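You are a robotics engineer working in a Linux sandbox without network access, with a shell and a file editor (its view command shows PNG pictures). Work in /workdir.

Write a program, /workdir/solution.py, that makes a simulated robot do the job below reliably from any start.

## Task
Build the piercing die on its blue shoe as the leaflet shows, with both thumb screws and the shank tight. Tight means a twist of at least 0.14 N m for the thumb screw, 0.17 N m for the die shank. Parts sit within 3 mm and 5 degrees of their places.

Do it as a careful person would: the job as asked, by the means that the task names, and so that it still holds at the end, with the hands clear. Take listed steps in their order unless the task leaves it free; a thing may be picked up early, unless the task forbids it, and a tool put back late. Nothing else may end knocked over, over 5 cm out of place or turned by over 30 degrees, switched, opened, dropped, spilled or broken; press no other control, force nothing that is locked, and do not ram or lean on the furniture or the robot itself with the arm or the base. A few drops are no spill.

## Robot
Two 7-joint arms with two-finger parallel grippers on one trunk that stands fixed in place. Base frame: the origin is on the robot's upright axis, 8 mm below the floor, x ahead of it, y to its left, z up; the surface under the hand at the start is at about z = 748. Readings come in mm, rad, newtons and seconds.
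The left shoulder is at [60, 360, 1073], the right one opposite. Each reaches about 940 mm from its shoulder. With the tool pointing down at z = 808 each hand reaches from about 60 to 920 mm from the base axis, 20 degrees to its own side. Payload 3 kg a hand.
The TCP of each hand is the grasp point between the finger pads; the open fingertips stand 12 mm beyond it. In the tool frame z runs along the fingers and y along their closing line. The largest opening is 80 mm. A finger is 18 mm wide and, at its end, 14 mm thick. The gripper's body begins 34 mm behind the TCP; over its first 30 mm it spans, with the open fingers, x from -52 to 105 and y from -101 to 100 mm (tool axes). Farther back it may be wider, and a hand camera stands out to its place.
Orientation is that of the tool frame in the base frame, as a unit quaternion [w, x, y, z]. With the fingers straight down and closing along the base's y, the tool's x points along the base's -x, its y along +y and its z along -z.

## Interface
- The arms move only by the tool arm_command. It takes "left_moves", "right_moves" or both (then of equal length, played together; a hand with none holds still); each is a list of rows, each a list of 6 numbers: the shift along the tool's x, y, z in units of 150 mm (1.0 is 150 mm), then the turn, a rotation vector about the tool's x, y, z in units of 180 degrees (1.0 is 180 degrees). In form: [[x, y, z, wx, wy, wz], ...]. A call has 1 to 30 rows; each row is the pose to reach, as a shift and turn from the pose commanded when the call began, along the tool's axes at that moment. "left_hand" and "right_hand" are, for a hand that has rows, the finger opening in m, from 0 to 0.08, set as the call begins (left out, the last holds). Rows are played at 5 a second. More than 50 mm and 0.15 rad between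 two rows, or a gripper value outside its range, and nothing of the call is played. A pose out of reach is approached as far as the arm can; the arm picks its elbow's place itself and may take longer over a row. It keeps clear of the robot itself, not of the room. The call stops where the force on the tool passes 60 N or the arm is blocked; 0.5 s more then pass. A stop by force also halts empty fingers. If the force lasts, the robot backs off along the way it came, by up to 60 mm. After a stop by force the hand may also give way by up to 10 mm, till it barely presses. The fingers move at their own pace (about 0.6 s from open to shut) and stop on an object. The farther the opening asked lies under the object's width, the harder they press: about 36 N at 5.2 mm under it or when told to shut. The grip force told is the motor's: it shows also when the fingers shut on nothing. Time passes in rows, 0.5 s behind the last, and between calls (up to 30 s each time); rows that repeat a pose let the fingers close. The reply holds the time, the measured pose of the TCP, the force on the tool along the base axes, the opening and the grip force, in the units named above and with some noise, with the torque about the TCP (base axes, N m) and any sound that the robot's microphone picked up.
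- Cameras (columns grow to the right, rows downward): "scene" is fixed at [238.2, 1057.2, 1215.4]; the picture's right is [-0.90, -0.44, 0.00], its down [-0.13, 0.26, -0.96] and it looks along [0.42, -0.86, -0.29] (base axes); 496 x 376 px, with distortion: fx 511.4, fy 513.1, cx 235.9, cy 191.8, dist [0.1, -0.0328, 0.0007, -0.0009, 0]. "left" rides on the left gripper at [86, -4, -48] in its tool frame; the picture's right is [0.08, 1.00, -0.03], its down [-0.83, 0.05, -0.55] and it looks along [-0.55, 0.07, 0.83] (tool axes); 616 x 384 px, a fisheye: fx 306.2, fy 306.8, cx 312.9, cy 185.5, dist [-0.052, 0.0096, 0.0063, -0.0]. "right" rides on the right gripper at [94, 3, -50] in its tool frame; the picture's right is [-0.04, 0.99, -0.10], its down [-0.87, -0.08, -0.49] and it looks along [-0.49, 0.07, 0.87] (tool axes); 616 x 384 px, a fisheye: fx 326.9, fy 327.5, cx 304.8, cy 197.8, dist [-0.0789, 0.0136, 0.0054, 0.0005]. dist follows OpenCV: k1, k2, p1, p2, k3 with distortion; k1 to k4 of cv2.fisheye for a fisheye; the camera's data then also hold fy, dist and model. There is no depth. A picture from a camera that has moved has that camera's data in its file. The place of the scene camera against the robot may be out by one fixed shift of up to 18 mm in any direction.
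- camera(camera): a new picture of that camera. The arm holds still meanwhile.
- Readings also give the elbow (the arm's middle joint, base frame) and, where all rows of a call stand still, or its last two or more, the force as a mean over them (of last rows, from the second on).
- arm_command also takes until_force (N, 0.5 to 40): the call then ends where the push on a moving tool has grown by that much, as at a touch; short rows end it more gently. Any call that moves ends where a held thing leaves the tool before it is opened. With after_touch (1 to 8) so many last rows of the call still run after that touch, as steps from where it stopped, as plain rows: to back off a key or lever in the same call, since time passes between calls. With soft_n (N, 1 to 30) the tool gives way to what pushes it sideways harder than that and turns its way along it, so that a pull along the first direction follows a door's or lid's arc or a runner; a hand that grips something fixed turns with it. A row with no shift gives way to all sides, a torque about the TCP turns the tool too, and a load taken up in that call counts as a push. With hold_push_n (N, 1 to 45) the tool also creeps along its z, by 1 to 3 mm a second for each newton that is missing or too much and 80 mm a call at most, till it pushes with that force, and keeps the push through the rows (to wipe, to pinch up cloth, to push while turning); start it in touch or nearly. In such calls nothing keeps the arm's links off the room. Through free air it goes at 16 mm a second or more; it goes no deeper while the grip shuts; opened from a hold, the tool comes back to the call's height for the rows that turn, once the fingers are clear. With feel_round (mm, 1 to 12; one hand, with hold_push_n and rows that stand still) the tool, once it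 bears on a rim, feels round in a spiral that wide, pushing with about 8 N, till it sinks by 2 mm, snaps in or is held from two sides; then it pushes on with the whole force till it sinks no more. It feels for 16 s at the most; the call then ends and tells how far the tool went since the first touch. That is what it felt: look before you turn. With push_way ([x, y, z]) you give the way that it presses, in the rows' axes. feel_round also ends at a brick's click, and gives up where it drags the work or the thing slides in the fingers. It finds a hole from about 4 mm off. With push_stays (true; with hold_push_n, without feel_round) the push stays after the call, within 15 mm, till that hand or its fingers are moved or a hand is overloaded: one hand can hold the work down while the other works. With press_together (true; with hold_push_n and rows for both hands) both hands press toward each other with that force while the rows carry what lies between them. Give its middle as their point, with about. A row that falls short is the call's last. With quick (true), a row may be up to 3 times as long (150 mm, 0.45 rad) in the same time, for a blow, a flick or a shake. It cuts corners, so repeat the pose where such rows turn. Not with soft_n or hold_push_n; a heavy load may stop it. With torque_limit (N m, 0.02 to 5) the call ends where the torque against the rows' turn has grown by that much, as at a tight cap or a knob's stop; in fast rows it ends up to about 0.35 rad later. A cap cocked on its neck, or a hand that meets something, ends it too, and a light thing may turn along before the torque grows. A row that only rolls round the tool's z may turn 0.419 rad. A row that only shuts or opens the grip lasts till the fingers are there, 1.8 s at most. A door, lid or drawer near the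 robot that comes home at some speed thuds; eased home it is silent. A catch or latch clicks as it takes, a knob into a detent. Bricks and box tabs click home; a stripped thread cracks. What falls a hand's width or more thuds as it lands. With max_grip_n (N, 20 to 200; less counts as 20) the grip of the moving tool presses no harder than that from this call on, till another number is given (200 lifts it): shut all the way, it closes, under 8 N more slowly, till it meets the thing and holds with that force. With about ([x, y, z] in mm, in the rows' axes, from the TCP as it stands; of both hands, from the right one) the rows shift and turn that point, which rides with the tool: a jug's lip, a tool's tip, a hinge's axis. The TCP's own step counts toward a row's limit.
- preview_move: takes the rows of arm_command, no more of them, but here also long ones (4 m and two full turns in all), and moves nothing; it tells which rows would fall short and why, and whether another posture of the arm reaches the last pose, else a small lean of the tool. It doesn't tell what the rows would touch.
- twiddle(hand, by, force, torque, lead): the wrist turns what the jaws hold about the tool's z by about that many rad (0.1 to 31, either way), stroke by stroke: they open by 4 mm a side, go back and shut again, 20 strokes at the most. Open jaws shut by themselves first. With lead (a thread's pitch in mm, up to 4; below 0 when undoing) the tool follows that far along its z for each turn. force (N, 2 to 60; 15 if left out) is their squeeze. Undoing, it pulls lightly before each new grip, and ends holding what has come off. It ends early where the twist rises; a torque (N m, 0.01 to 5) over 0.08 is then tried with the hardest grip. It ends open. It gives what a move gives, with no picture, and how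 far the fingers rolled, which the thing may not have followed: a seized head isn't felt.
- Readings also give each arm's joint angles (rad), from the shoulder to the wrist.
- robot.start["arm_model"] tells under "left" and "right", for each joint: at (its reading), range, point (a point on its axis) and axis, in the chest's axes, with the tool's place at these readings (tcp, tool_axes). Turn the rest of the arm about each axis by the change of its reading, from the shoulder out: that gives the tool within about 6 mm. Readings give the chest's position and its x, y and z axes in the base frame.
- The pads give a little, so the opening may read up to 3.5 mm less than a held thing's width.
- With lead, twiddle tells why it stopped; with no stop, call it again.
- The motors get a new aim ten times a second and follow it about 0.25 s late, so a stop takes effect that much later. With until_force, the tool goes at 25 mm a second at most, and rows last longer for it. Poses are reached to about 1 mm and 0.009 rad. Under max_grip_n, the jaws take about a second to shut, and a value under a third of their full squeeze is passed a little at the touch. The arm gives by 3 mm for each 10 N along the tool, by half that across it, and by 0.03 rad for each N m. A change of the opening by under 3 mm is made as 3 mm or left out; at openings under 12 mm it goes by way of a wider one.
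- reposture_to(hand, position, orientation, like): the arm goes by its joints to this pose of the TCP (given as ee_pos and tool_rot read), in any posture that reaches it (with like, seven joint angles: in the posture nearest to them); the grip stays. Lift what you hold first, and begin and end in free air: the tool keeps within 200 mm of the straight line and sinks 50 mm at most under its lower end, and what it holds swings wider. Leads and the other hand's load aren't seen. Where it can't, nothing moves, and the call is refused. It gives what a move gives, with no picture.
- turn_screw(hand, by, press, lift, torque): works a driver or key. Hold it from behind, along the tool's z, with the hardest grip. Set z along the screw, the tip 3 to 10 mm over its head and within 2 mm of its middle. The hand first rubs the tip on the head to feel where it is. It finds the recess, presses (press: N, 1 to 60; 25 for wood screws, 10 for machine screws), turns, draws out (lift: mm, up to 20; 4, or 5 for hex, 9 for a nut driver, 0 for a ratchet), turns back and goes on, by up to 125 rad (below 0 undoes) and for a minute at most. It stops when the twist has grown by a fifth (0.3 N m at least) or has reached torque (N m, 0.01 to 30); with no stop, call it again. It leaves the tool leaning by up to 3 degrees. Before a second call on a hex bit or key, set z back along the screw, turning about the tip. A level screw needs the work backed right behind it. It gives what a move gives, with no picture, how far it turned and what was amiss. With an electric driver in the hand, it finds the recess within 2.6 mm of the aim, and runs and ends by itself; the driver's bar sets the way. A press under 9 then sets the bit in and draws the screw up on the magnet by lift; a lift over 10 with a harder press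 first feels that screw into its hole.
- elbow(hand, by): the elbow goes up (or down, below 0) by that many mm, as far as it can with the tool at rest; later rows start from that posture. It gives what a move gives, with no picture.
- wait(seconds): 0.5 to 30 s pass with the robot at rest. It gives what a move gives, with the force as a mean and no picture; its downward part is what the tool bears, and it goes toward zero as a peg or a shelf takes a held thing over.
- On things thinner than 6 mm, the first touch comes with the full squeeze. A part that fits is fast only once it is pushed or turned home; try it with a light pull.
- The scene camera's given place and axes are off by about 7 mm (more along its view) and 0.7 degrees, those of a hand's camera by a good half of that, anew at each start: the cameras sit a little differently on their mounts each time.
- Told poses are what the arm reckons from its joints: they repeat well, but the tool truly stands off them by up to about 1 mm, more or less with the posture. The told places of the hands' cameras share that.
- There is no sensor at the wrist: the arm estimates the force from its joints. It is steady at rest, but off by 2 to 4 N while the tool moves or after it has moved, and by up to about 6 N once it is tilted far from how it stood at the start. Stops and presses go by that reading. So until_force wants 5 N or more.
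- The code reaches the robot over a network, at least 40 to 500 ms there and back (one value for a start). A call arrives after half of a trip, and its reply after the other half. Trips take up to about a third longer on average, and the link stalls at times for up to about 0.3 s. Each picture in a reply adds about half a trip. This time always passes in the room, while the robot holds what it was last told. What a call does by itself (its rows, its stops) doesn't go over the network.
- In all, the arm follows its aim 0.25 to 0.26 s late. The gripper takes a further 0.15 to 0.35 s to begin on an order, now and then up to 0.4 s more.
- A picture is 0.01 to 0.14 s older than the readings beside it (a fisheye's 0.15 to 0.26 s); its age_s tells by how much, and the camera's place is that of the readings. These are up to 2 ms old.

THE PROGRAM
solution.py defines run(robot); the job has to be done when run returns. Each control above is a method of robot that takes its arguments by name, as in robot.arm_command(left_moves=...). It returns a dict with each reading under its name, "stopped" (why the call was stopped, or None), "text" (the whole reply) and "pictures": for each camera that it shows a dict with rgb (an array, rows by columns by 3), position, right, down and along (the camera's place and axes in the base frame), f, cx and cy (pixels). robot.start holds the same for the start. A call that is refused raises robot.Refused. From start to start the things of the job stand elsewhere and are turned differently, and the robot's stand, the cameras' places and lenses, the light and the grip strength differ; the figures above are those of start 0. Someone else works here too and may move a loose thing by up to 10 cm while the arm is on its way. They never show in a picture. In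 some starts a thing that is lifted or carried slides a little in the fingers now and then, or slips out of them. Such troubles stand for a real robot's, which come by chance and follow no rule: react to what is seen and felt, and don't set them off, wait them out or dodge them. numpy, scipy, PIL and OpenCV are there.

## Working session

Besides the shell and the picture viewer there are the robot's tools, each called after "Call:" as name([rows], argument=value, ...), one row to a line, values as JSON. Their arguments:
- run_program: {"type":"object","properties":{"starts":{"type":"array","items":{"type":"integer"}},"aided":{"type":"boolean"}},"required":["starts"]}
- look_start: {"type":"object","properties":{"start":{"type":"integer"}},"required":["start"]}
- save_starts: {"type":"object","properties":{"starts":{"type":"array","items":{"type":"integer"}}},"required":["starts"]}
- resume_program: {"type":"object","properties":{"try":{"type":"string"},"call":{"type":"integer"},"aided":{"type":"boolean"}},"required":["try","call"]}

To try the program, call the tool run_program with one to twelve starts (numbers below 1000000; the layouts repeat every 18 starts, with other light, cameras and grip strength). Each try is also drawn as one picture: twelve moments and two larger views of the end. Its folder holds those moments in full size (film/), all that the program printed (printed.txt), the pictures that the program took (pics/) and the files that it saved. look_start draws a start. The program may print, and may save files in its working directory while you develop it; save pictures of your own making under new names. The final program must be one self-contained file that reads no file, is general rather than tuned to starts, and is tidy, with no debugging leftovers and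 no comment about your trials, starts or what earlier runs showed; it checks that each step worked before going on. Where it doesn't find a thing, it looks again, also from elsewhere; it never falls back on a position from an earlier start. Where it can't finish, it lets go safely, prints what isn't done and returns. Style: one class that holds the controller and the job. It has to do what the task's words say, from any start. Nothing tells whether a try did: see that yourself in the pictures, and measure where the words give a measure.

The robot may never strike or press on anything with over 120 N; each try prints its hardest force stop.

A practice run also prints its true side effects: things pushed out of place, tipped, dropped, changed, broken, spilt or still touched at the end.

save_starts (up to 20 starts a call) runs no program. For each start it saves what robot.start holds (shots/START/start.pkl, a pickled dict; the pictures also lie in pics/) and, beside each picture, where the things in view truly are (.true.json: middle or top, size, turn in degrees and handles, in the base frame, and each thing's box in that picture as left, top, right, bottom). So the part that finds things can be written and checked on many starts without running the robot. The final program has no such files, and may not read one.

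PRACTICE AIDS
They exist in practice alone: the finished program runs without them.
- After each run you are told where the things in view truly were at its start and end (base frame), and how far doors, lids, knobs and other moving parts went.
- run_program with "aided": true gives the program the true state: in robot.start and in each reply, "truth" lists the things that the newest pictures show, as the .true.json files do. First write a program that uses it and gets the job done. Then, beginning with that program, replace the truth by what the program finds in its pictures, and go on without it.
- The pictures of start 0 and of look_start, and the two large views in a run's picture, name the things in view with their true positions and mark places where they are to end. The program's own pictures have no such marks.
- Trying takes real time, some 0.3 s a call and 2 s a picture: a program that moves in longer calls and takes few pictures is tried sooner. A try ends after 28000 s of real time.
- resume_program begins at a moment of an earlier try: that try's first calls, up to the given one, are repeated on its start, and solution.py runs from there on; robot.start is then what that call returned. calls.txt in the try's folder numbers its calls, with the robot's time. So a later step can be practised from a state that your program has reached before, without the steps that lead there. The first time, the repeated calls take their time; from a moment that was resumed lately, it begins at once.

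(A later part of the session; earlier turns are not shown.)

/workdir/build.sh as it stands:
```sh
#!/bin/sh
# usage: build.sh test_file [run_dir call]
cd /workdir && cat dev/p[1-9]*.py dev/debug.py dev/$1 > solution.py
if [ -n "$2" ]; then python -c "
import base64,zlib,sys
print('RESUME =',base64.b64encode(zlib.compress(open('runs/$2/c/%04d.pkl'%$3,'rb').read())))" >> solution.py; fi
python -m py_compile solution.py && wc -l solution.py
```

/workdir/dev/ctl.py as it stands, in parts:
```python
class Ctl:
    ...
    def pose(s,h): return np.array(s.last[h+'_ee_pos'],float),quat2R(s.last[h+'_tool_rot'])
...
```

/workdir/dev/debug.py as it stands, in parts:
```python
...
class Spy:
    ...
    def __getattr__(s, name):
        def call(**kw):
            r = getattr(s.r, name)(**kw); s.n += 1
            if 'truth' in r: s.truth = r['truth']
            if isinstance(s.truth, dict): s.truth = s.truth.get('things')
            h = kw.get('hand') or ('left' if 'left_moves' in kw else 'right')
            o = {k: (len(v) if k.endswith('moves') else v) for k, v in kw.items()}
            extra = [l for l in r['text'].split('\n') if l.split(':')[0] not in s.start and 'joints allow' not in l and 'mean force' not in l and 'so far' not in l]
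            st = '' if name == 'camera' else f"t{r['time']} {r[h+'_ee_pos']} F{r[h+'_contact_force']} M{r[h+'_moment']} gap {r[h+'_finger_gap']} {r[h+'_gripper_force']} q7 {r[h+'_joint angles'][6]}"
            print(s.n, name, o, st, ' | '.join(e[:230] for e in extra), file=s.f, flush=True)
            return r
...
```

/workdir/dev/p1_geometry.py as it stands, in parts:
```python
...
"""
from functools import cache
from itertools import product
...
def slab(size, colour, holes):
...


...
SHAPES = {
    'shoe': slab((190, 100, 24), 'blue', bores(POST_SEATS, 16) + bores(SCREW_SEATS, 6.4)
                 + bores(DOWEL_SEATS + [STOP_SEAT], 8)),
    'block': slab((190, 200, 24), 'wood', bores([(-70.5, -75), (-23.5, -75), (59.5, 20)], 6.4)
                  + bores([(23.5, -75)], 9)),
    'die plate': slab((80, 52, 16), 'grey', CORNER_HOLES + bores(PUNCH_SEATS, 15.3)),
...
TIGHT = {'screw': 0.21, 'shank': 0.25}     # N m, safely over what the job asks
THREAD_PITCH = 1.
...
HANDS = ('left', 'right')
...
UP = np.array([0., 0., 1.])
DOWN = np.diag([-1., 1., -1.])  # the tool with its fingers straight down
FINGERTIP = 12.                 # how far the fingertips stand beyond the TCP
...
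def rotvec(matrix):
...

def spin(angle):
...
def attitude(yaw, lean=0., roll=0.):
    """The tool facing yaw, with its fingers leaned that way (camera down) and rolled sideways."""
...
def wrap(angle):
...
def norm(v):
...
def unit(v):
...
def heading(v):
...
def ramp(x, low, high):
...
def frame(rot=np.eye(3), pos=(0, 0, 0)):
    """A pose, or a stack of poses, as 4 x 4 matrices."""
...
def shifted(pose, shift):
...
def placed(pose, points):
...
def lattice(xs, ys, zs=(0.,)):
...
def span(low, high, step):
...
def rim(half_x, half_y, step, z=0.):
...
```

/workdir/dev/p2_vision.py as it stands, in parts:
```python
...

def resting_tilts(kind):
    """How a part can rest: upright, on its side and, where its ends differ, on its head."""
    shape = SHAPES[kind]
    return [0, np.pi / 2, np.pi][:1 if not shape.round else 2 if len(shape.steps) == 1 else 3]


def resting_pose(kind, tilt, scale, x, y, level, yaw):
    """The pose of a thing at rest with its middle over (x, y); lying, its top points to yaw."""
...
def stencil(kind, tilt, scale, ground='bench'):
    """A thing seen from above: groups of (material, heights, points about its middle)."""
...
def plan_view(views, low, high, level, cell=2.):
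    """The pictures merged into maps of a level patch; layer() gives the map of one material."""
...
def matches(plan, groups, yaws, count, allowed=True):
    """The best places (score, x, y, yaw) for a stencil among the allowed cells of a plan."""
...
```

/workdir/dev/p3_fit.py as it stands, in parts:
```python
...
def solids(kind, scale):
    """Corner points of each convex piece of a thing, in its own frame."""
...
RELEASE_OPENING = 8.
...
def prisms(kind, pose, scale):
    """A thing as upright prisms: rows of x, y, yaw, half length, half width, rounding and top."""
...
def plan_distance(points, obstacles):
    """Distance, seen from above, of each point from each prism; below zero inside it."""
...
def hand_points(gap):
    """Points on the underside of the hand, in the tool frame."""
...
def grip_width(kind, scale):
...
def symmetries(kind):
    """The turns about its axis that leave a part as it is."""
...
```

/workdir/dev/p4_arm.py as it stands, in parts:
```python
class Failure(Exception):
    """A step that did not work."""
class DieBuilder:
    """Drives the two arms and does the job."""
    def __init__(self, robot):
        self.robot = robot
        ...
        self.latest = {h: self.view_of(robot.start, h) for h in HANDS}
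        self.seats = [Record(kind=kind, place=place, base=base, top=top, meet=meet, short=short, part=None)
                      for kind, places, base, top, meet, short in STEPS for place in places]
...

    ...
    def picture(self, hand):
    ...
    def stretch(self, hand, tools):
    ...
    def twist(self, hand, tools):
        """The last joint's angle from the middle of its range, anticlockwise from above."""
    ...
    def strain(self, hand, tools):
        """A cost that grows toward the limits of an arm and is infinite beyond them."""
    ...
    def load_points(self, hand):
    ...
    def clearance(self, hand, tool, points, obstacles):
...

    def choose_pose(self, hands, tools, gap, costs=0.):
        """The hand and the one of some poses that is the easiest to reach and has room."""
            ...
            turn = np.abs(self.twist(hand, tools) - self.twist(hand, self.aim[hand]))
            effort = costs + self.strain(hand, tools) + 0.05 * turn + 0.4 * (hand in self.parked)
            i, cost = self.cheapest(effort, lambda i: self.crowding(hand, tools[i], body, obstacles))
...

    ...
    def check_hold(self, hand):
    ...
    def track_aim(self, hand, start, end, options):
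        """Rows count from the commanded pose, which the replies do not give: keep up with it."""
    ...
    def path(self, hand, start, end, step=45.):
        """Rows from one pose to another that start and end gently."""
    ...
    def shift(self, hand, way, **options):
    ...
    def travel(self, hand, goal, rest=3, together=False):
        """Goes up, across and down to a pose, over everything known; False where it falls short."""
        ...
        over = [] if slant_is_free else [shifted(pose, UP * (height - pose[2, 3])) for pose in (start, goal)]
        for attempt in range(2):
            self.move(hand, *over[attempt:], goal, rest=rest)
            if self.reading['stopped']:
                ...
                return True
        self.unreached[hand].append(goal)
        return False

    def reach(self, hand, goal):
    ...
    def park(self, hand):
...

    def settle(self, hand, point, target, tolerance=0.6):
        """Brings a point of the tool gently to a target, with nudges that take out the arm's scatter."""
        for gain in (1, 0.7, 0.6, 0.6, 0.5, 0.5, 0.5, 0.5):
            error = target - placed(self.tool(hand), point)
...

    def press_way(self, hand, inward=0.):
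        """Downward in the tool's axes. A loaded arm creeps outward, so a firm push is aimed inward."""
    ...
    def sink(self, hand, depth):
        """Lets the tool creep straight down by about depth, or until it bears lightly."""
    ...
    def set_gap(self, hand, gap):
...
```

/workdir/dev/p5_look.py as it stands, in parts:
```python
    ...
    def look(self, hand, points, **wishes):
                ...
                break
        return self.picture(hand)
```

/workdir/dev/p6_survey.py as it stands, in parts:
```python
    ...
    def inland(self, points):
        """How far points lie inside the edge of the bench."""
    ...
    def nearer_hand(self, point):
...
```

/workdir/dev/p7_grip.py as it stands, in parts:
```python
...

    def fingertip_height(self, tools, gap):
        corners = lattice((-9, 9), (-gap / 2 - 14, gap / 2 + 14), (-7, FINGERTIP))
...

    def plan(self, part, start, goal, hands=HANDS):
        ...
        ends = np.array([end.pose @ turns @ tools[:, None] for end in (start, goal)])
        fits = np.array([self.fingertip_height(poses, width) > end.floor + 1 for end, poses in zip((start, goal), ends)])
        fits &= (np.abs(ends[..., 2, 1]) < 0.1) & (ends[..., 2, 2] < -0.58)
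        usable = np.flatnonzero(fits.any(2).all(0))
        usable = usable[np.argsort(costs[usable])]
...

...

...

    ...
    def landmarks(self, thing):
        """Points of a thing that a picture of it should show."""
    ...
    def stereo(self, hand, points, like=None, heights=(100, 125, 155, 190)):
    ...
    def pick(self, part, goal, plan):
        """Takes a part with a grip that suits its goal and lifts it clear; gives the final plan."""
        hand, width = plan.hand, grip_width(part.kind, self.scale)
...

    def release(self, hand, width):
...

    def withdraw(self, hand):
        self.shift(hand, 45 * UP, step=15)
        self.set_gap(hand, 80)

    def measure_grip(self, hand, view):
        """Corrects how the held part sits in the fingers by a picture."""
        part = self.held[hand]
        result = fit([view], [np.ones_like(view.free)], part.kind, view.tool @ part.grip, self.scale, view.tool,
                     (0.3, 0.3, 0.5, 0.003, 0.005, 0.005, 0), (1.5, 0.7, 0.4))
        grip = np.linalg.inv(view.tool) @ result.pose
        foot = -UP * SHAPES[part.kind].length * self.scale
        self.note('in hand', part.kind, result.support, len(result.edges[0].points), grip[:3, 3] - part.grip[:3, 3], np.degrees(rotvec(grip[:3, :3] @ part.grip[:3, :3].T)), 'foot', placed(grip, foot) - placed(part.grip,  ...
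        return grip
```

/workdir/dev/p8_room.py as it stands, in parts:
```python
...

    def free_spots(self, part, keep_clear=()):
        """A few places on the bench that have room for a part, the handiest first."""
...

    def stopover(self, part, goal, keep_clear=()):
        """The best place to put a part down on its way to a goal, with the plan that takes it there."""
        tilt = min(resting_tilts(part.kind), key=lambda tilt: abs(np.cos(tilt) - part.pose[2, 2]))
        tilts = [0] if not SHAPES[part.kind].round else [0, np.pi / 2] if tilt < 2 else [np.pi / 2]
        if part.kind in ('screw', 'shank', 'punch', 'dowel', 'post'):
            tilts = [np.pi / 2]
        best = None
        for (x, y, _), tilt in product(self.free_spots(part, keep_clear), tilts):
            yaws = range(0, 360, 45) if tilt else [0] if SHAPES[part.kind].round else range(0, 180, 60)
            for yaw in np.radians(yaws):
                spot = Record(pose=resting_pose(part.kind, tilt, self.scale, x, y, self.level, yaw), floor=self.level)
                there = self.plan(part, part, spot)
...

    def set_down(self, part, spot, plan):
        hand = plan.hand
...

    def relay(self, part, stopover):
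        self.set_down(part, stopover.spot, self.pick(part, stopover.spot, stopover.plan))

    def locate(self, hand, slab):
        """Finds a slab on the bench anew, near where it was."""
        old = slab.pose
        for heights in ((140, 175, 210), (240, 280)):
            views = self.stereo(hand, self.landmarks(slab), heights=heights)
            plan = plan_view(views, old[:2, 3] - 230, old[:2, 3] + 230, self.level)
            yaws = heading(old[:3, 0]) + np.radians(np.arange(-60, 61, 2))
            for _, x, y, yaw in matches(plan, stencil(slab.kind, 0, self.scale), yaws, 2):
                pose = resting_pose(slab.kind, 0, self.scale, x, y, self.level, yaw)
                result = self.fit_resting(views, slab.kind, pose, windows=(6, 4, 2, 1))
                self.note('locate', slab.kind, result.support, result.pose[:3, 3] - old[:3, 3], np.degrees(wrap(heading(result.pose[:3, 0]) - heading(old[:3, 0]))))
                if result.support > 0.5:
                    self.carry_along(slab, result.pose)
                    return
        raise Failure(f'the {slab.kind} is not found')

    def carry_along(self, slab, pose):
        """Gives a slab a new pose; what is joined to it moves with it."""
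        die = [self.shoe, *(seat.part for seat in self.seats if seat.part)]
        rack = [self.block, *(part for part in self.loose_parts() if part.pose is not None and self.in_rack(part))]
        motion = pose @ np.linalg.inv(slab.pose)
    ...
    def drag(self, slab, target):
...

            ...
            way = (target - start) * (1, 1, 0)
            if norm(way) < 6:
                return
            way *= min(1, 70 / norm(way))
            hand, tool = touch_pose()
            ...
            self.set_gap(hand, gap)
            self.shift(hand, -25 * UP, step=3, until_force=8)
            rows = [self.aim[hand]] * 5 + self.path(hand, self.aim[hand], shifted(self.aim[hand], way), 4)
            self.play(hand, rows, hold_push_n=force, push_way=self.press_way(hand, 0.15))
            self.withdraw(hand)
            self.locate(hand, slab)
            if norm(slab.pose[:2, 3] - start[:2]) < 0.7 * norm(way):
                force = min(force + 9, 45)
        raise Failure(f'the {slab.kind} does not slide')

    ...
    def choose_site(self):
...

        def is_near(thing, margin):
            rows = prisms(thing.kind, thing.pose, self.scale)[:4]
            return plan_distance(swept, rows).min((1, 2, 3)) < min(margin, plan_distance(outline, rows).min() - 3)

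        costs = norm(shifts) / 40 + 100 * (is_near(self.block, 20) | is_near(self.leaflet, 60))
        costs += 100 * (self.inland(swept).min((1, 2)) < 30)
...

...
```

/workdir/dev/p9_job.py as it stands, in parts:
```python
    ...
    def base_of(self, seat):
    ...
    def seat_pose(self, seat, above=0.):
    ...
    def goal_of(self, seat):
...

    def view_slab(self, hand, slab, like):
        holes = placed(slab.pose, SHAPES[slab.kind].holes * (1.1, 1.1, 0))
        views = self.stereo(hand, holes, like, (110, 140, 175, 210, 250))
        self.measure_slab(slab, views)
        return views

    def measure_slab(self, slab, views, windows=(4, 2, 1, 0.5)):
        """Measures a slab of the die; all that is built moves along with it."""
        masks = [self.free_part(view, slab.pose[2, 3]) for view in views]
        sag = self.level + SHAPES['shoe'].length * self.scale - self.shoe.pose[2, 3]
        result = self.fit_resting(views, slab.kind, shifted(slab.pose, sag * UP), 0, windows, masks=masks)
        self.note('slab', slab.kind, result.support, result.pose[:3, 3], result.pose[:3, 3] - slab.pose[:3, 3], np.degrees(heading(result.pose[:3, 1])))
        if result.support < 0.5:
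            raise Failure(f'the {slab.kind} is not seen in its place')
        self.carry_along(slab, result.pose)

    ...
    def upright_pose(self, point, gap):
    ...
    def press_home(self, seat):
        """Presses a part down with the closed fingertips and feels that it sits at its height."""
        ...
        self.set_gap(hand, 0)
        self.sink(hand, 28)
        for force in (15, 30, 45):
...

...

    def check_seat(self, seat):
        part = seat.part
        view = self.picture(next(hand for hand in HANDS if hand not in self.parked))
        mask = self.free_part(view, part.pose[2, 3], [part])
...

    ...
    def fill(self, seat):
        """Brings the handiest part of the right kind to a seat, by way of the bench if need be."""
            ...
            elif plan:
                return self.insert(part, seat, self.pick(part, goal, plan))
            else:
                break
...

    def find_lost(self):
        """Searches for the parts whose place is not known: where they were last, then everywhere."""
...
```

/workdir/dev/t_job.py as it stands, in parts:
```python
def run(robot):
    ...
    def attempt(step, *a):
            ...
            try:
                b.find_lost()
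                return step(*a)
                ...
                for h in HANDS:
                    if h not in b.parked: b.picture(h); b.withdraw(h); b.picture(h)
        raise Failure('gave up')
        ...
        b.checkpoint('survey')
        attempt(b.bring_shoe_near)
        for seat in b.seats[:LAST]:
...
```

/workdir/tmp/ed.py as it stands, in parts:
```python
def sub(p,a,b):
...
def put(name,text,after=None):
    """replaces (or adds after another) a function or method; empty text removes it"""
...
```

View /workdir/tmp/a.png

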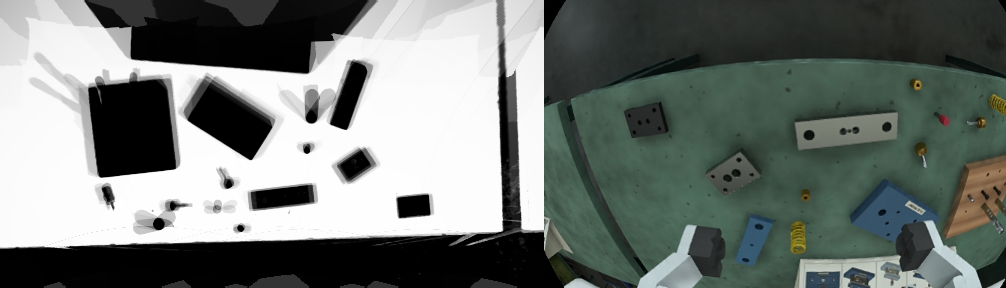

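```bash
cd /workdir; python - <<'E'
exec(open('/workdir/tmp/ed.py').read())
put('play','''
    def rows(self, hand, poses):
        steps = np.linalg.inv(self.aim[hand]) @ np.array(poses)
        return {hand + '_moves': np.c_[steps[:, :3, 3] / 150, rotvec(steps[:, :3, :3]) / np.pi].tolist()}

    def play(self, hand, poses, **options):
        """Sends poses of the tool as rows; False where the arm stopped early."""
        for first in range(0, len(poses), 30):
            some, start = poses[first:first + 30], self.aim[hand]
            self.reading = self.robot.arm_command(**self.rows(hand, some), **options)
            self.track_aim(hand, start, some[-1], options)
            self.check_hold(hand)
            if self.reading['stopped'] or 'out of reach' in self.reading['text']:
                return False
        return True
''')
put('move','''
    def route(self, hand, goals, step=45.):
        return [pose for start, end in zip((self.aim[hand], *goals), goals) for pose in self.path(hand, start, end, step)]

    def in_reach(self, hand, *goals):
        poses = self.route(hand, goals)
        some = poses[::-(len(poses) // 30 + 1)][::-1]
        return 'fall short' not in self.robot.preview_move(**self.rows(hand, some))['text']

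    def move(self, hand, *goals, step=45., rest=0, **options):
        poses = self.route(hand, goals, step)
        return self.play(hand, poses + poses[-1:] * rest, **options)
''')
sub('p4',"""        for attempt in range(2):
            self.move(hand, *over[attempt:], goal, rest=rest)""","""        for attempt in range(2 if together or self.in_reach(hand, *over, goal) else 0):
            self.move(hand, *over[attempt:], goal, rest=rest)""")
sub('p4',"""        self.unreached[hand].append(goal)
""","""        self.unreached[hand].append(goal)
        self.note('UNREACHED', hand, goal[:3, 3], goal[:3, 2], goal[:3, 0], self.stretch(hand, goal), self.twist(hand, goal))
""")
sub('p4',"for gain in (1, 0.7, 0.6, 0.6, 0.5, 0.5, 0.5, 0.5):","for gain in (1, 0.6, 0.5, 0.5):")
sub('p4',"def settle(self, hand, point, target, tolerance=0.6)","def settle(self, hand, point, target, tolerance=0.5)")
put('sink','''
    def lower(self, hand, depth):
        """Goes down by depth at most; True where it touched something."""
        return not self.shift(hand, -depth * UP, step=3, until_force=7)
''')
put('press','''
    def press(self, hand, force, poses=None, **options):
        way = self.press_way(hand, 0 if options else 0.15)
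        self.play(hand, poses or [self.aim[hand]] * 7, hold_push_n=force, push_way=way, **options)

    def wring(self, hand, force, point, angles):
        """Presses while turning to and fro about a point of the tool, as far as there is room."""
        pivot = frame(pos=placed(self.aim[hand], point))
        body, obstacles = hand_points(self.gap(hand)), self.obstacles()

        def turned_by(angle):
            return pivot @ frame(spin(angle)) @ np.linalg.inv(pivot) @ self.aim[hand]

        def has_room(angle):
            return min(self.clearance(hand, turned_by(a), body, obstacles) for a in (angle, -angle)) > 1

        angle = next(filter(has_room, angles), angles[-1])
        self.press(hand, force, [turned_by(angle * np.sin(np.pi * row / 6)) for row in (0, *range(13), 0)])
''')
sub('p4',"def choose_pose(self, hands, tools, gap, costs=0.):","def choose_pose(self, hands, tools, gap, costs=0., onward=0.):")
sub('p4',"""            effort = costs + self.strain(hand, tools) + 0.05 * turn + 0.4 * (hand in self.parked)""","""            strain = np.maximum(self.strain(hand, tools), self.strain(hand, shifted(tools, onward)))
            effort = costs + strain + 0.05 * turn + 0.4 * (hand in self.parked)""")
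put('withdraw','''
    def withdraw(self, hand):
        """Rises until there is room for the open hand; an empty hand then opens."""
        body, obstacles = np.vstack([hand_points(40), hand_points(80), self.load_points(hand)]), self.obstacles()
        rises = (rise for rise in range(40, 160, 10)
                 if self.clearance(hand, shifted(self.tool(hand), rise * UP), body, obstacles) > 14)
        self.shift(hand, next(rises, 160) * UP, step=15)
        if self.held[hand] is None:
            self.set_gap(hand, 80)

    def place_pose(self, hand, goal):
        """The best pose of the tool that puts the held part at a goal."""
        part = self.held[hand]
        tools = goal.pose @ symmetries(part.kind) @ np.linalg.inv(part.grip)
        gap = grip_width(part.kind, self.scale) + RELEASE_OPENING
        return self.choose_pose([hand], tools, gap, np.where(self.is_handy(tools, gap, goal.floor - 1.5), 0, np.inf))[1]

    def carry_over(self, hand, goal, height):
        for _ in range(4):
            if self.travel(hand, shifted(self.place_pose(hand, goal), height * UP)):
                return
        raise Failure(f'the {hand} arm does not get the {self.held[hand].kind} to its place')
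''')
put('is_handy','''
    def is_handy(self, tools, gap, floor):
        """Whether the fingers close level, point down steeply enough and stay off a floor."""
        return ((np.abs(tools[..., 2, 1]) < 0.1) & (tools[..., 2, 2] < -0.58)
                & (self.fingertip_height(tools, gap) > floor + 1))
''',after='fingertip_height')
sub('p7',"""        fits = np.array([self.fingertip_height(poses, width) > end.floor + 1 for end, poses in zip((start, goal), ends)])
        fits &= (np.abs(ends[..., 2, 1]) < 0.1) & (ends[..., 2, 2] < -0.58)
""","""        fits = np.array([self.is_handy(poses, width, end.floor) for end, poses in zip((start, goal), ends)])
""")
sub('p7',"lifts it clear; gives the final plan.","lifts it clear.")
sub('p7',"""step=8)
        return plan
""","""step=8)
""")
put('free_spots','''
    def free_spots(self, part, keep_clear=(), tilts=None):
        """Places on the bench that have room for a part: the two handiest for each way it can rest."""
        shape, here, middle = SHAPES[part.kind], part.pose[:3, 3], self.shoe.pose[1, 3]
        grid = lattice(span(440, 830, 15), span(min(here[1], middle - 400), max(here[1], middle + 420), 15), [self.level])
        obstacles = np.array([*self.obstacles([part]), *keep_clear])
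        to_tall = plan_distance(grid, obstacles[obstacles[:, 6] > self.level + 45]).min(1)
        strains = {hand: np.minimum(self.strain(hand, frame(DOWN, grid)), 3) for hand in HANDS}
        handy = strains[self.nearer_hand(here)] + norm(grid - here) / 400 - ramp(to_tall, 40, 140)
        spots = []
        for tilt in tilts or steady_tilts(part.kind):
            for yaw in np.radians(range(0, 360, 45) if tilt else [0] if shape.round else range(0, 180, 45)):
                corners = placed(resting_pose(part.kind, tilt, self.scale, 0, 0, 0, yaw), np.vstack(solids(part.kind, self.scale)))
                points = grid[:, None] + corners[::3]
                room = np.minimum(plan_distance(points, obstacles).min(2), self.inland(points) - 15).min(1)
                costs = np.where(room > 12, handy + 2 * (1 - ramp(room, 12, 50)), np.inf)
                for i in {costs.argmin(), (costs + sum(strains.values())).argmin()} if room.max() > 12 else ():
                    spots.append(Record(pose=resting_pose(part.kind, tilt, self.scale, *grid[i], yaw), floor=self.level))
        return spots
''')
put('steady_tilts','''
def steady_tilts(kind):
    """How a part is best put down: slender and top-heavy ones on their side."""
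    return [0] if not SHAPES[kind].round else [0, np.pi / 2] if kind in ('button', 'spring', 'stop pin') else [np.pi / 2]
''',after='resting_tilts')
put('stopover','''
    def stopover(self, part, goal, keep_clear=()):
        """The best place to put a part down on its way to a goal, with the plan that takes it there."""
        best = None
        for spot in self.free_spots(part, keep_clear):
            there = self.plan(part, part, spot)
            onward = there and self.plan(part, spot, goal or spot)
            if onward and (best is None or there.cost + onward.cost < best.cost):
                best = Record(spot=spot, plan=there, cost=there.cost + onward.cost, onward=onward.cost)
        return best
''')
put('set_down','''
    def set_down(self, hand, spot):
        part = self.held[hand]
        self.carry_over(hand, spot, 15)
        if not self.lower(hand, 23):
            raise Failure(f'the {part.kind} does not come to rest on the bench')
        part.pose, part.floor = spot.pose, spot.floor
        self.note('set down', part.kind, spot.pose[:3, 3], placed(self.tool(hand), part.grip[:3, 3]) - spot.pose[:3, 3])
        self.release(hand, grip_width(part.kind, self.scale))

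    def put_aside(self, hand):
        """Puts down what a hand holds, in any way that its grip allows."""
        part = self.held[hand]
        for spot in self.free_spots(part) + self.free_spots(part, tilts=[0]):
            with suppress(Failure):
                if self.held[hand] is not None:
                    self.set_down(hand, spot)
        if self.held[hand] is not None:
            raise Failure(f'there is no place to put the {part.kind} down')
''')
sub('p1',"from functools","from contextlib import suppress\nfrom functools")
put('relay','''
    def relay(self, part, stopover):
        self.pick(part, stopover.spot, stopover.plan)
        self.set_down(stopover.plan.hand, stopover.spot)
''')
put('locate','''
    def locate(self, hand, slab):
        """Finds a slab on the bench anew, near where it was."""
        for heights in ((150, 185, 220), (250, 290)):
            if self.recognise(slab, self.stereo(hand, self.landmarks(slab), heights=heights)):
                return
        raise Failure(f'the {slab.kind} is not found')

    def recognise(self, slab, views):
        old = slab.pose
        plan = plan_view(views, old[:2, 3] - 230, old[:2, 3] + 230, self.level)
        yaws = heading(old[:3, 0]) + np.radians(np.arange(-44, 45, 2))
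        for _, x, y, yaw in matches(plan, stencil(slab.kind, 0, self.scale)[:2], yaws, 2):
            self.carry_along(slab, resting_pose(slab.kind, 0, self.scale, x, y, self.level, yaw))
            if self.measure_slab(slab, views, (7, 4, 2, 1, 0.5)):
                self.note('located', slab.kind, slab.pose[:3, 3] - old[:3, 3], np.degrees(wrap(heading(slab.pose[:3, 0]) - heading(old[:3, 0]))))
                return True
        self.carry_along(slab, old)
        return self.measure_slab(slab, views, (7, 4, 2, 1, 0.5))
''')
sub('p8',"""            self.shift(hand, -25 * UP, step=3, until_force=8)
            rows = [self.aim[hand]] * 5 + self.path(hand, self.aim[hand], shifted(self.aim[hand], way), 4)
            self.play(hand, rows, hold_push_n=force, push_way=self.press_way(hand, 0.15))
""","""            self.lower(hand, 25)
            self.press(hand, force, [self.aim[hand]] * 5 + self.route(hand, [shifted(self.aim[hand], way)], 4))
""")
sub('p8',"""            if norm(way) < 6:
                return
            way *= min(1, 70 / norm(way))""","""            if norm(way) < 8:
                return
            way = unit(way) * min(norm(way) + 3, 90)""")
sub('p8',"0), 28\n","0), 32\n")
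sub('p8',"force + 9, 45","force + 13, 45")
sub('p8',"is_near(self.block, 20)","is_near(self.block, 35)")
put('shove','''
    def shove(self, axis, way):
        """Pushes the shoe on one of its sides, about along way in its own axes; gives the hand."""
        half = SHAPES['shoe'].size[:2] * self.scale / 2
        normal = np.sign(way[axis]) * np.eye(3)[axis]
        length = min(abs(way[axis]) + 2, 60)
        step = self.shoe.pose[:3, :3] @ (length * normal + np.clip(way * (normal == 0), -0.2 * length, 0.2 * length))
        outline = placed(self.shoe.pose, rim(*half, 10))
        fixtures = [row for thing in (self.block, self.leaflet) for row in prisms(thing.kind, thing.pose, self.scale)]
        if plan_distance(outline + step, fixtures).min() < 6:
            raise Failure('the way of the shoe is barred')
        contact = placed(self.shoe.pose, -(half[axis] + 6) * normal - 7 * UP)
        ahead = self.shoe.pose[:3, :3] @ normal
        leans = np.radians(np.arange(0, 41, 5))
        tools = frame(np.array([attitude(heading(ahead), lean) for lean in leans]), contact) @ frame(pos=(9, 0, -FINGERTIP))
        gap = min(2 * half[1 - axis] - 42, 80)
        hand, tool = self.choose_pose(HANDS, np.vstack([tools, tools @ frame(spin(np.pi))]), gap, np.tile(leans, 2), step)
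        self.note('shove', hand, axis, way, tool[:3, 3], tool[:3, 2], tool[:3, 0])
        self.reach(hand, shifted(tool, 35 * UP))
        self.set_gap(hand, gap)
        if not self.lower(hand, 35):
            self.move(hand, shifted(tool, 6 * ahead), shifted(tool, 6 * ahead + step), step=4, until_force=40)
            self.note('shoved', self.force(hand))
            self.shift(hand, -10 * ahead)
        self.withdraw(hand)
        return hand

    def put_shoe_back(self, home):
        """Pushes the finished die back to where the shoe stood."""
        hand = self.nearer_hand(self.shoe.pose[:3, 3])
        for _ in range(12):
            self.locate(hand, self.shoe)
            way = placed(np.linalg.inv(self.shoe.pose), home[:3, 3]) * (1, 1, 0)
            for axis in np.flatnonzero(np.abs(way[:2]) > (12 + 0.15 * abs(way[1]), 12)) if norm(way) > 25 else ():
                with suppress(Failure):
                    hand = self.shove(axis, way)
                    break
            else:
                break
        self.note('BACK', way, np.degrees(wrap(heading(self.shoe.pose[:3, 0]) - heading(home[:3, 0]))))
        if norm(way) > 45:
            raise Failure('the shoe is not back in its place')
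''',after='bring_shoe_near')
put('view_slab','''
    def view_slab(self, hand, slab, like):
        """Looks at a slab of the die and measures it; gives the pictures."""
        for _ in range(2):
            holes = placed(slab.pose, SHAPES[slab.kind].holes * (1.1, 1.1, 0))
            views = self.stereo(hand, holes, like, (110, 140, 175, 210, 250))
            if self.measure_slab(slab, views):
                return views
            self.locate(hand, self.shoe)
        raise Failure(f'the {slab.kind} is not seen in its place')
''')
sub('p9',"""        if result.support < 0.5:
            raise Failure(f'the {slab.kind} is not seen in its place')
        self.carry_along(slab, result.pose)""","""        if result.support > 0.62:
            self.carry_along(slab, result.pose)
        return result.support > 0.62""")
sub('p9','''"""Measures a slab of the die; all that is built moves along with it."""''','''"""Measures a slab that is about where it is thought to be; False where it is not seen."""''')
put('insert','''
    def work_in(self, hand, seat):
        """Works the held part into or over its seat; gives how far it stays above, if it entered."""
        part, base = self.held[hand], self.base_of(seat)
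        length = SHAPES[part.kind].length * self.scale
        entry = (seat.meet - seat.top) * self.scale + length
        views = self.view_slab(hand, base, self.place_pose(hand, self.goal_of(seat)))
        self.carry_over(hand, self.goal_of(seat), entry + 20 - seat.short)
        view = self.picture(hand)
        self.measure_slab(base, views + [view], (2, 1, 0.5))
        self.measure_grip(hand, view)
        foot, home = placed(part.grip, -length * UP), self.seat_pose(seat)[:3, 3] - length * UP

        def left_over():
            return placed(self.tool(hand), foot)[2] - home[2]

        self.settle(hand, foot, home + (entry + 3) * UP)
        self.lower(hand, left_over() + 4)
        self.note('touch', part.kind, 'left', left_over(), 'of', entry, placed(self.tool(hand), foot) - home, self.force(hand))
        for force in (12, 20, 30):
            if left_over() > seat.short + force / 10:
                self.wring(hand, force, foot, (0.26, 0.16, 0.06) if SHAPES[part.kind].round else (0.015,))
                self.note('wrung', force, placed(self.tool(hand), foot) - home, self.force(hand))
            if left_over() > entry - 3 and force < 30:
                self.press(hand, force, feel_round=force / 6)
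                self.note('felt', placed(self.tool(hand), foot) - home, self.force(hand))
            if entry - 3 > left_over() > seat.short + 12:
                self.lower(hand, left_over())
        if left_over() < min(entry - 4, seat.short + 8):
            self.carry_along(base, shifted(base.pose, (placed(self.tool(hand), foot) - home) * (1, 1, 0)))
            return left_over()
        self.withdraw(hand)
        return None

    def insert(self, hand, seat):
        part = self.held[hand]
        for _ in range(2):
            seat.proud = self.work_in(hand, seat)
            if seat.proud is not None:
                part.seat, seat.part, part.pose = seat, part, self.seat_pose(seat)
                self.release(hand, grip_width(part.kind, self.scale))
                return self.check_seat(hand, seat)
        raise Failure(f'the {part.kind} does not find its seat')
''')
sub('p4',"short=short, part=None)","short=short, part=None, proud=None)")
sub('p9',"self.sink(hand, 28)","self.lower(hand, 30)")
put('tighten','''
    def turn_head(self, seat, **options):
        """Centres the fingers on a screw's head and turns it; True where the twist rose."""
        part, width = seat.part, grip_width(seat.kind, self.scale)
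        hand, tool = self.upright_pose(part.pose[:3, 3] + 4 * UP, width + 10)
        self.view_slab(hand, self.base_of(seat), tool)
        self.reach(hand, frame(tool[:3, :3], part.pose[:3, 3] + 35 * UP))
        self.set_gap(hand, width + 10)
        self.settle(hand, np.zeros(3), part.pose[:3, 3] + 4 * UP)
        self.reading = self.robot.twiddle(hand=hand, lead=THREAD_PITCH * self.scale, **options)
        self.aim[hand], rose = self.tool(hand), 'twist' in (self.reading['stopped'] or '')
        self.note('tw', options, self.tool(hand)[:3, 3] - part.pose[:3, 3], self.reading['stopped'], self.reading['fingers rolled'], self.reading['strokes'], self.spy_on(hand, seat))
        self.withdraw(hand)
        return rose

    def tighten(self, seat):
        """Runs a screw down, then tightens it by short turns, which cannot swing the shoe round."""
        for _ in range(6):
            if self.turn_head(seat, by=31) and self.turn_head(seat, by=0.8, torque=TIGHT[seat.kind]):
                return
        raise Failure(f'the {seat.kind} does not get tight')
''')
sub('p9',"def check_seat(self, seat):","def check_seat(self, hand, seat):")
sub('p9',"self.picture(next(hand for hand in HANDS if hand not in self.parked))","self.picture(hand)")
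sub('p9',"""                return self.insert(part, seat, self.pick(part, goal, plan))""","""                self.pick(part, goal, plan)
                return self.insert(plan.hand, seat)""")
put('complete','''
    def complete(self, seat):
        if seat.part is None:
            self.fill(seat)
        if seat.kind in TIGHT:
            self.tighten(seat)
        elif seat.proud > 1.2 and seat.kind != 'spring':
            self.press_home(seat)
''',after='fill')
put('attempt','''
    def let_go(self):
        """Gets the hands clear of the work and empty."""
        for hand in HANDS:
            if hand not in self.parked:
                self.withdraw(hand)
            if self.held[hand] is not None:
                self.put_aside(hand)

    def attempt(self, step, *arguments, tries=5):
        """Does a step; after a failure it clears the hands, finds what got lost and starts over."""
        for tried in range(tries):
            try:
                if tried:
                    self.let_go()
                if self.bench is not None:
                    self.find_lost()
                return step(*arguments)
            except (Failure, self.robot.Refused) as failure:
                self.note('FAILURE', failure)
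                if tried == tries - 1:
                    raise

    def run(self):
        done = 0
        try:
            self.attempt(self.survey, tries=2)
            self.checkpoint('survey')
            home = self.shoe.pose
            self.attempt(self.bring_shoe_near)
            for seat in self.seats[:LAST]:
                self.checkpoint(seat.kind)
                self.attempt(self.complete, seat)
                done += 1
            self.attempt(self.put_shoe_back, home, tries=2)
        except (Failure, self.robot.Refused) as failure:
            print(f'Stopped: {failure}. Not done:', ', '.join(seat.kind for seat in self.seats[done:]) or 'putting the die back')
            with suppress(Failure, self.robot.Refused):
                self.let_go()
        with suppress(Failure):
            for hand in HANDS:
                self.park(hand)
''',after='find_lost')
open('dev/t_job.py','w').write('''
def _spy_on(self, hand, seat):
    self.picture(hand)
    return [(t['name'][:5], t['centre'], round(t['foot_top_z'][1] - seat.part.pose[2, 3], 1), t['yaw']) for t in self.robot.truth or [] if (seat.kind in t['name'] and norm(np.array(t['centre'][:2]) - seat.part.pose[:2, 3]) < 15) or seat.base in t['name']]
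DieBuilder.spy_on = _spy_on
def run(robot):
    b = DieBuilder(Spy(robot))
    try:
        b.run()
    except Exception:
        b.note(traceback.format_exc())
LAST = 99
''')
open('dev/t_tw.py','w').write(open('dev/t_job.py').read()+'''
LAST = 8
def _tighten(self, seat):
    for _ in range(3):
        if self.turn_head(seat, by=31): break
    for t in (0.1, 0.14, 0.21, 0.3, 0.45, 0.7):
        self.turn_head(seat, by=0.5, torque=t)
DieBuilder.tighten = _tighten
''')
sub('debug',"st = '' if name == 'camera' else","st = '' if name in ('camera', 'preview_move') else")
E
./build.sh t_tw.py
```

```text
1781 solution.py
```

Call:
run_program(starts=[181,188,190,191], aided=true)

```text
start 181: the program ran to its end; ended at 212 s after 157 calls; force stops 0; side effects: none; picture: runs/019_start181/film.png
truly, at the start (base frame, mm): dowel pin middle [693.0, 12.0, 753.0], turned 164.0 degrees; guide post middle [747.0, 32.0, 789.0], turned 11.0 degrees; dowel pin middle [681.0, -30.0, 753.0], turned -98.0 degrees; guide post middle [733.0, -17.0, 789.0], turned 0.0 degrees; die plate middle [850.0, -179.0, 738.0], turned 147.0 degrees; die button middle [628.0, 136.0, 738.0], turned 67.0 degrees; die button middle [634.0, -167.0, 738.0], turned -4.0 degrees; stripper plate middle [586.0, -283.0, 735.0], turned 47.0 degrees; lift spring middle [671.0, -387.0, 760.0], turned -88.0 degrees; lift spring middle [822.0, -297.0, 760.0], turned -89.0 degrees; punch plate middle [791.0, -408.0, 737.0], turned 61.0 degrees; headed punch middle [705.0, 54.0, 755.0], turned -94.0 degrees; headed punch middle [668.0, -72.0, 755.0], turned 7.0 degrees; top plate middle [586.0, -547.0, 736.0], turned -127.0 degrees; stop pin middle [602.0, 120.0, 748.0], turned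 174.0 degrees; thumb screw middle [501.0, -271.0, 740.0], turned 48.0 degrees
truly, at the end (base frame, mm): dowel pin middle [732.0, -269.0, 760.0], turned 142.0 degrees; guide post middle [747.0, 32.0, 789.0], turned 11.0 degrees; dowel pin middle [700.0, -217.0, 760.0], turned -119.0 degrees; guide post middle [733.0, -17.0, 789.0], turned 0.0 degrees; die plate middle [911.0, -119.0, 738.0], turned 148.0 degrees; die button middle [628.0, 136.0, 738.0], turned 67.0 degrees; die button middle [634.0, -167.0, 738.0], turned -4.0 degrees; stripper plate middle [586.0, -283.0, 735.0], turned 47.0 degrees; lift spring middle [671.0, -387.0, 760.0], turned -88.0 degrees; lift spring middle [822.0, -297.0, 760.0], turned -89.0 degrees; punch plate middle [791.0, -408.0, 737.0], turned 61.0 degrees; headed punch middle [705.0, 54.0, 755.0], turned -94.0 degrees; headed punch middle [668.0, -72.0, 755.0], turned 7.0 degrees; top plate middle [586.0, -547.0, 736.0], turned -127.0 degrees; stop pin middle [602.0, 120.0, 748.0], turned 174.0 degrees; thumb screw middle [501.0, -271.0, 740.0], turned 48.0 degrees
Stopped: no grip brings the die plate to its seat. Not done: die plate, button, button, stop pin, stripper, screw, screw, post, post, spring, spring, punch plate, punch, punch, top plate, shank

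start 188: the program ran to its end; ended at 1030 s after 575 calls; force stops 0; side effects: none; picture: runs/019_start188/film.png
truly, at the start (base frame, mm): dowel pin middle [765.0, 271.0, 765.0], turned -94.0 degrees; guide post middle [800.0, 407.0, 804.0], turned 4.0 degrees; dowel pin middle [749.0, 411.0, 765.0], turned -104.0 degrees; guide post middle [806.0, 352.0, 804.0], turned 159.0 degrees; die plate middle [699.0, -208.0, 749.0], turned 123.0 degrees; die button middle [548.0, 77.0, 749.0], turned 46.0 degrees; die button middle [743.0, -89.0, 749.0], turned -144.0 degrees; stripper plate middle [602.0, -356.0, 746.0], turned 95.0 degrees; lift spring middle [825.0, -101.0, 773.0], turned 85.0 degrees; lift spring middle [559.0, 282.0, 773.0], turned 78.0 degrees; punch plate middle [623.0, -27.0, 748.0], turned 97.0 degrees; headed punch middle [754.0, 365.0, 768.0], turned -161.0 degrees; headed punch middle [759.0, 318.0, 768.0], turned 151.0 degrees; top plate middle [875.0, -194.0, 747.0], turned 160.0 degrees; stop pin middle [596.0, 130.0, 760.0], turned 3.0 degrees; thumb screw middle [672.0, 115.0, 752.0], turned 30.0 degrees
truly, at the end (base frame, mm): dowel pin middle [808.0, 128.0, 773.0], turned -167.0 degrees; guide post middle [800.0, 407.0, 804.0], turned 4.0 degrees; dowel pin middle [792.0, 64.0, 773.0], turned 171.0 degrees; guide post middle [806.0, 352.0, 804.0], turned 159.0 degrees; die plate middle [800.0, 96.0, 773.0], turned 47.0 degrees; stripper plate middle [800.0, 96.0, 786.0], turned 47.0 degrees; lift spring middle [825.0, -101.0, 773.0], turned 85.0 degrees; lift spring middle [559.0, 282.0, 773.0], turned 78.0 degrees; punch plate middle [591.0, -163.0, 748.0], turned 90.0 degrees; headed punch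 middle [754.0, 365.0, 768.0], turned -161.0 degrees; headed punch middle [759.0, 318.0, 768.0], turned 151.0 degrees; top plate middle [875.0, -194.0, 747.0], turned 160.0 degrees; stop pin middle [828.0, 69.0, 772.0], turned 30.0 degrees; thumb screw middle [672.0, 115.0, 752.0], turned 30.0 degrees; thumb screw middle [831.0, 106.0, 784.0], turned 12.0 degrees; die shank middle [620.0, 404.0, 753.0], turned -159.0 degrees

start 190: the program ran to its end; ended at 223 s after 121 calls; force stops 0; side effects: none; picture: runs/019_start190/film.png
truly, at the start (base frame, mm): dowel pin middle [820.0, 189.0, 768.0], turned -56.0 degrees; guide post middle [856.0, 157.0, 805.0], turned -32.0 degrees; dowel pin middle [797.0, 151.0, 768.0], turned -164.0 degrees; guide post middle [830.0, 112.0, 805.0], turned 36.0 degrees; die plate middle [555.0, -431.0, 753.0], turned 43.0 degrees; die button middle [535.0, -267.0, 753.0], turned -2.0 degrees; die button middle [662.0, -151.0, 753.0], turned 142.0 degrees; stripper plate middle [744.0, -330.0, 750.0], turned 137.0 degrees; lift spring middle [610.0, -1.0, 776.0], turned 64.0 degrees; lift spring middle [639.0, -37.0, 776.0], turned 52.0 degrees; punch plate middle [621.0, -330.0, 752.0], turned -50.0 degrees; headed punch middle [775.0, 112.0, 771.0], turned -160.0 degrees; headed punch middle [752.0, 73.0, 771.0], turned 96.0 degrees; top plate middle [802.0, -450.0, 751.0], turned 4.0 degrees; stop pin middle [549.0, -135.0, 763.0], turned -90.0 degrees; thumb screw middle [696.0, -74.0, 756.0], turned 71.0 degrees
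truly, at the end (base frame, mm): dowel pin middle [820.0, 189.0, 768.0], turned -56.0 degrees; guide post middle [856.0, 157.0, 805.0], turned -32.0 degrees; guide post middle [830.0, 112.0, 805.0], turned 36.0 degrees; die plate middle [555.0, -431.0, 753.0], turned 43.0 degrees; die button middle [535.0, -267.0, 753.0], turned -2.0 degrees; die button middle [665.0, -464.0, 753.0], turned 111.0 degrees; stripper plate middle [744.0, -330.0, 750.0], turned 137.0 degrees; lift spring middle [610.0, -1.0, 776.0], turned 64.0 degrees; lift spring middle [560.0, -211.0, 776.0], turned 42.0 degrees; punch plate middle [621.0, -330.0, 752.0], turned -50.0 degrees; headed punch middle [775.0, 112.0, 771.0], turned -160.0 degrees; headed punch middle [752.0, 73.0, 771.0], turned 96.0 degrees; top plate middle [802.0, -450.0, 751.0], turned 4.0 degrees; stop pin middle [549.0, -135.0, 763.0], turned -90.0 degrees; thumb screw middle [721.0, 21.0, 753.0], turned 12.0 degrees; thumb screw middle [665.0, 117.0, 756.0], turned 59.0 degrees
Stopped: the screw cannot be put aside. Not done: dowel, dowel, die plate, button, button, stop pin, stripper, screw, screw, post, post, spring, spring, punch plate, punch, punch, top plate, shank

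start 191: the program ran to its end; ended at 1494 s after 693 calls; force stops 0; side effects: none; picture: runs/019_start191/film.png
truly, at the start (base frame, mm): dowel pin middle [778.0, 356.0, 767.0], turned 84.0 degrees; guide post middle [827.0, 349.0, 804.0], turned -34.0 degrees; dowel pin middle [782.0, 266.0, 767.0], turned 122.0 degrees; guide post middle [829.0, 296.0, 804.0], turned -77.0 degrees; die plate middle [671.0, 33.0, 751.0], turned -7.0 degrees; die button middle [707.0, -100.0, 751.0], turned -177.0 degrees; die button middle [869.0, -103.0, 751.0], turned 170.0 degrees; stripper plate middle [645.0, -374.0, 749.0], turned 114.0 degrees; lift spring middle [656.0, 110.0, 774.0], turned 156.0 degrees; lift spring middle [579.0, -194.0, 774.0], turned 168.0 degrees; punch plate middle [839.0, -249.0, 750.0], turned -161.0 degrees; headed punch middle [783.0, 221.0, 770.0], turned -52.0 degrees; headed punch middle [780.0, 311.0, 770.0], turned -163.0 degrees; top plate middle [687.0, -217.0, 749.0], turned -107.0 degrees; stop pin middle [644.0, 233.0, 762.0], turned -20.0 degrees; thumb screw middle [762.0, 126.0, 754.0], turned -175.0 degrees
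truly, at the end (base frame, mm): dowel pin middle [818.0, -47.0, 775.0], turned 78.0 degrees; guide post middle [827.0, 349.0, 804.0], turned -34.0 degrees; dowel pin middle [831.0, 15.0, 775.0], turned 142.0 degrees; guide post middle [829.0, 296.0, 804.0], turned -77.0 degrees; die plate middle [824.0, -16.0, 774.0], turned -131.0 degrees; stripper plate middle [825.0, -16.0, 787.0], turned 49.0 degrees; lift spring middle [656.0, 110.0, 774.0], turned 156.0 degrees; lift spring middle [579.0, -194.0, 774.0], turned 168.0 degrees; punch plate middle [839.0, -249.0, 750.0], turned -161.0 degrees; headed punch middle [783.0, 221.0, 770.0], turned -52.0 degrees; headed punch middle [780.0, 311.0, 770.0], turned -163.0 degrees; top plate middle [687.0, -217.0, 749.0], turned -107.0 degrees; stop pin middle [853.0, -41.0, 773.0], turned -2.0 degrees; thumb screw middle [854.0, -5.0, 785.0], turned -42.0 degrees; thumb screw middle [570.0, 70.0, 754.0], turned 159.0 degrees; die shank middle [627.0, -147.0, 756.0], turned 0.0 degrees
```

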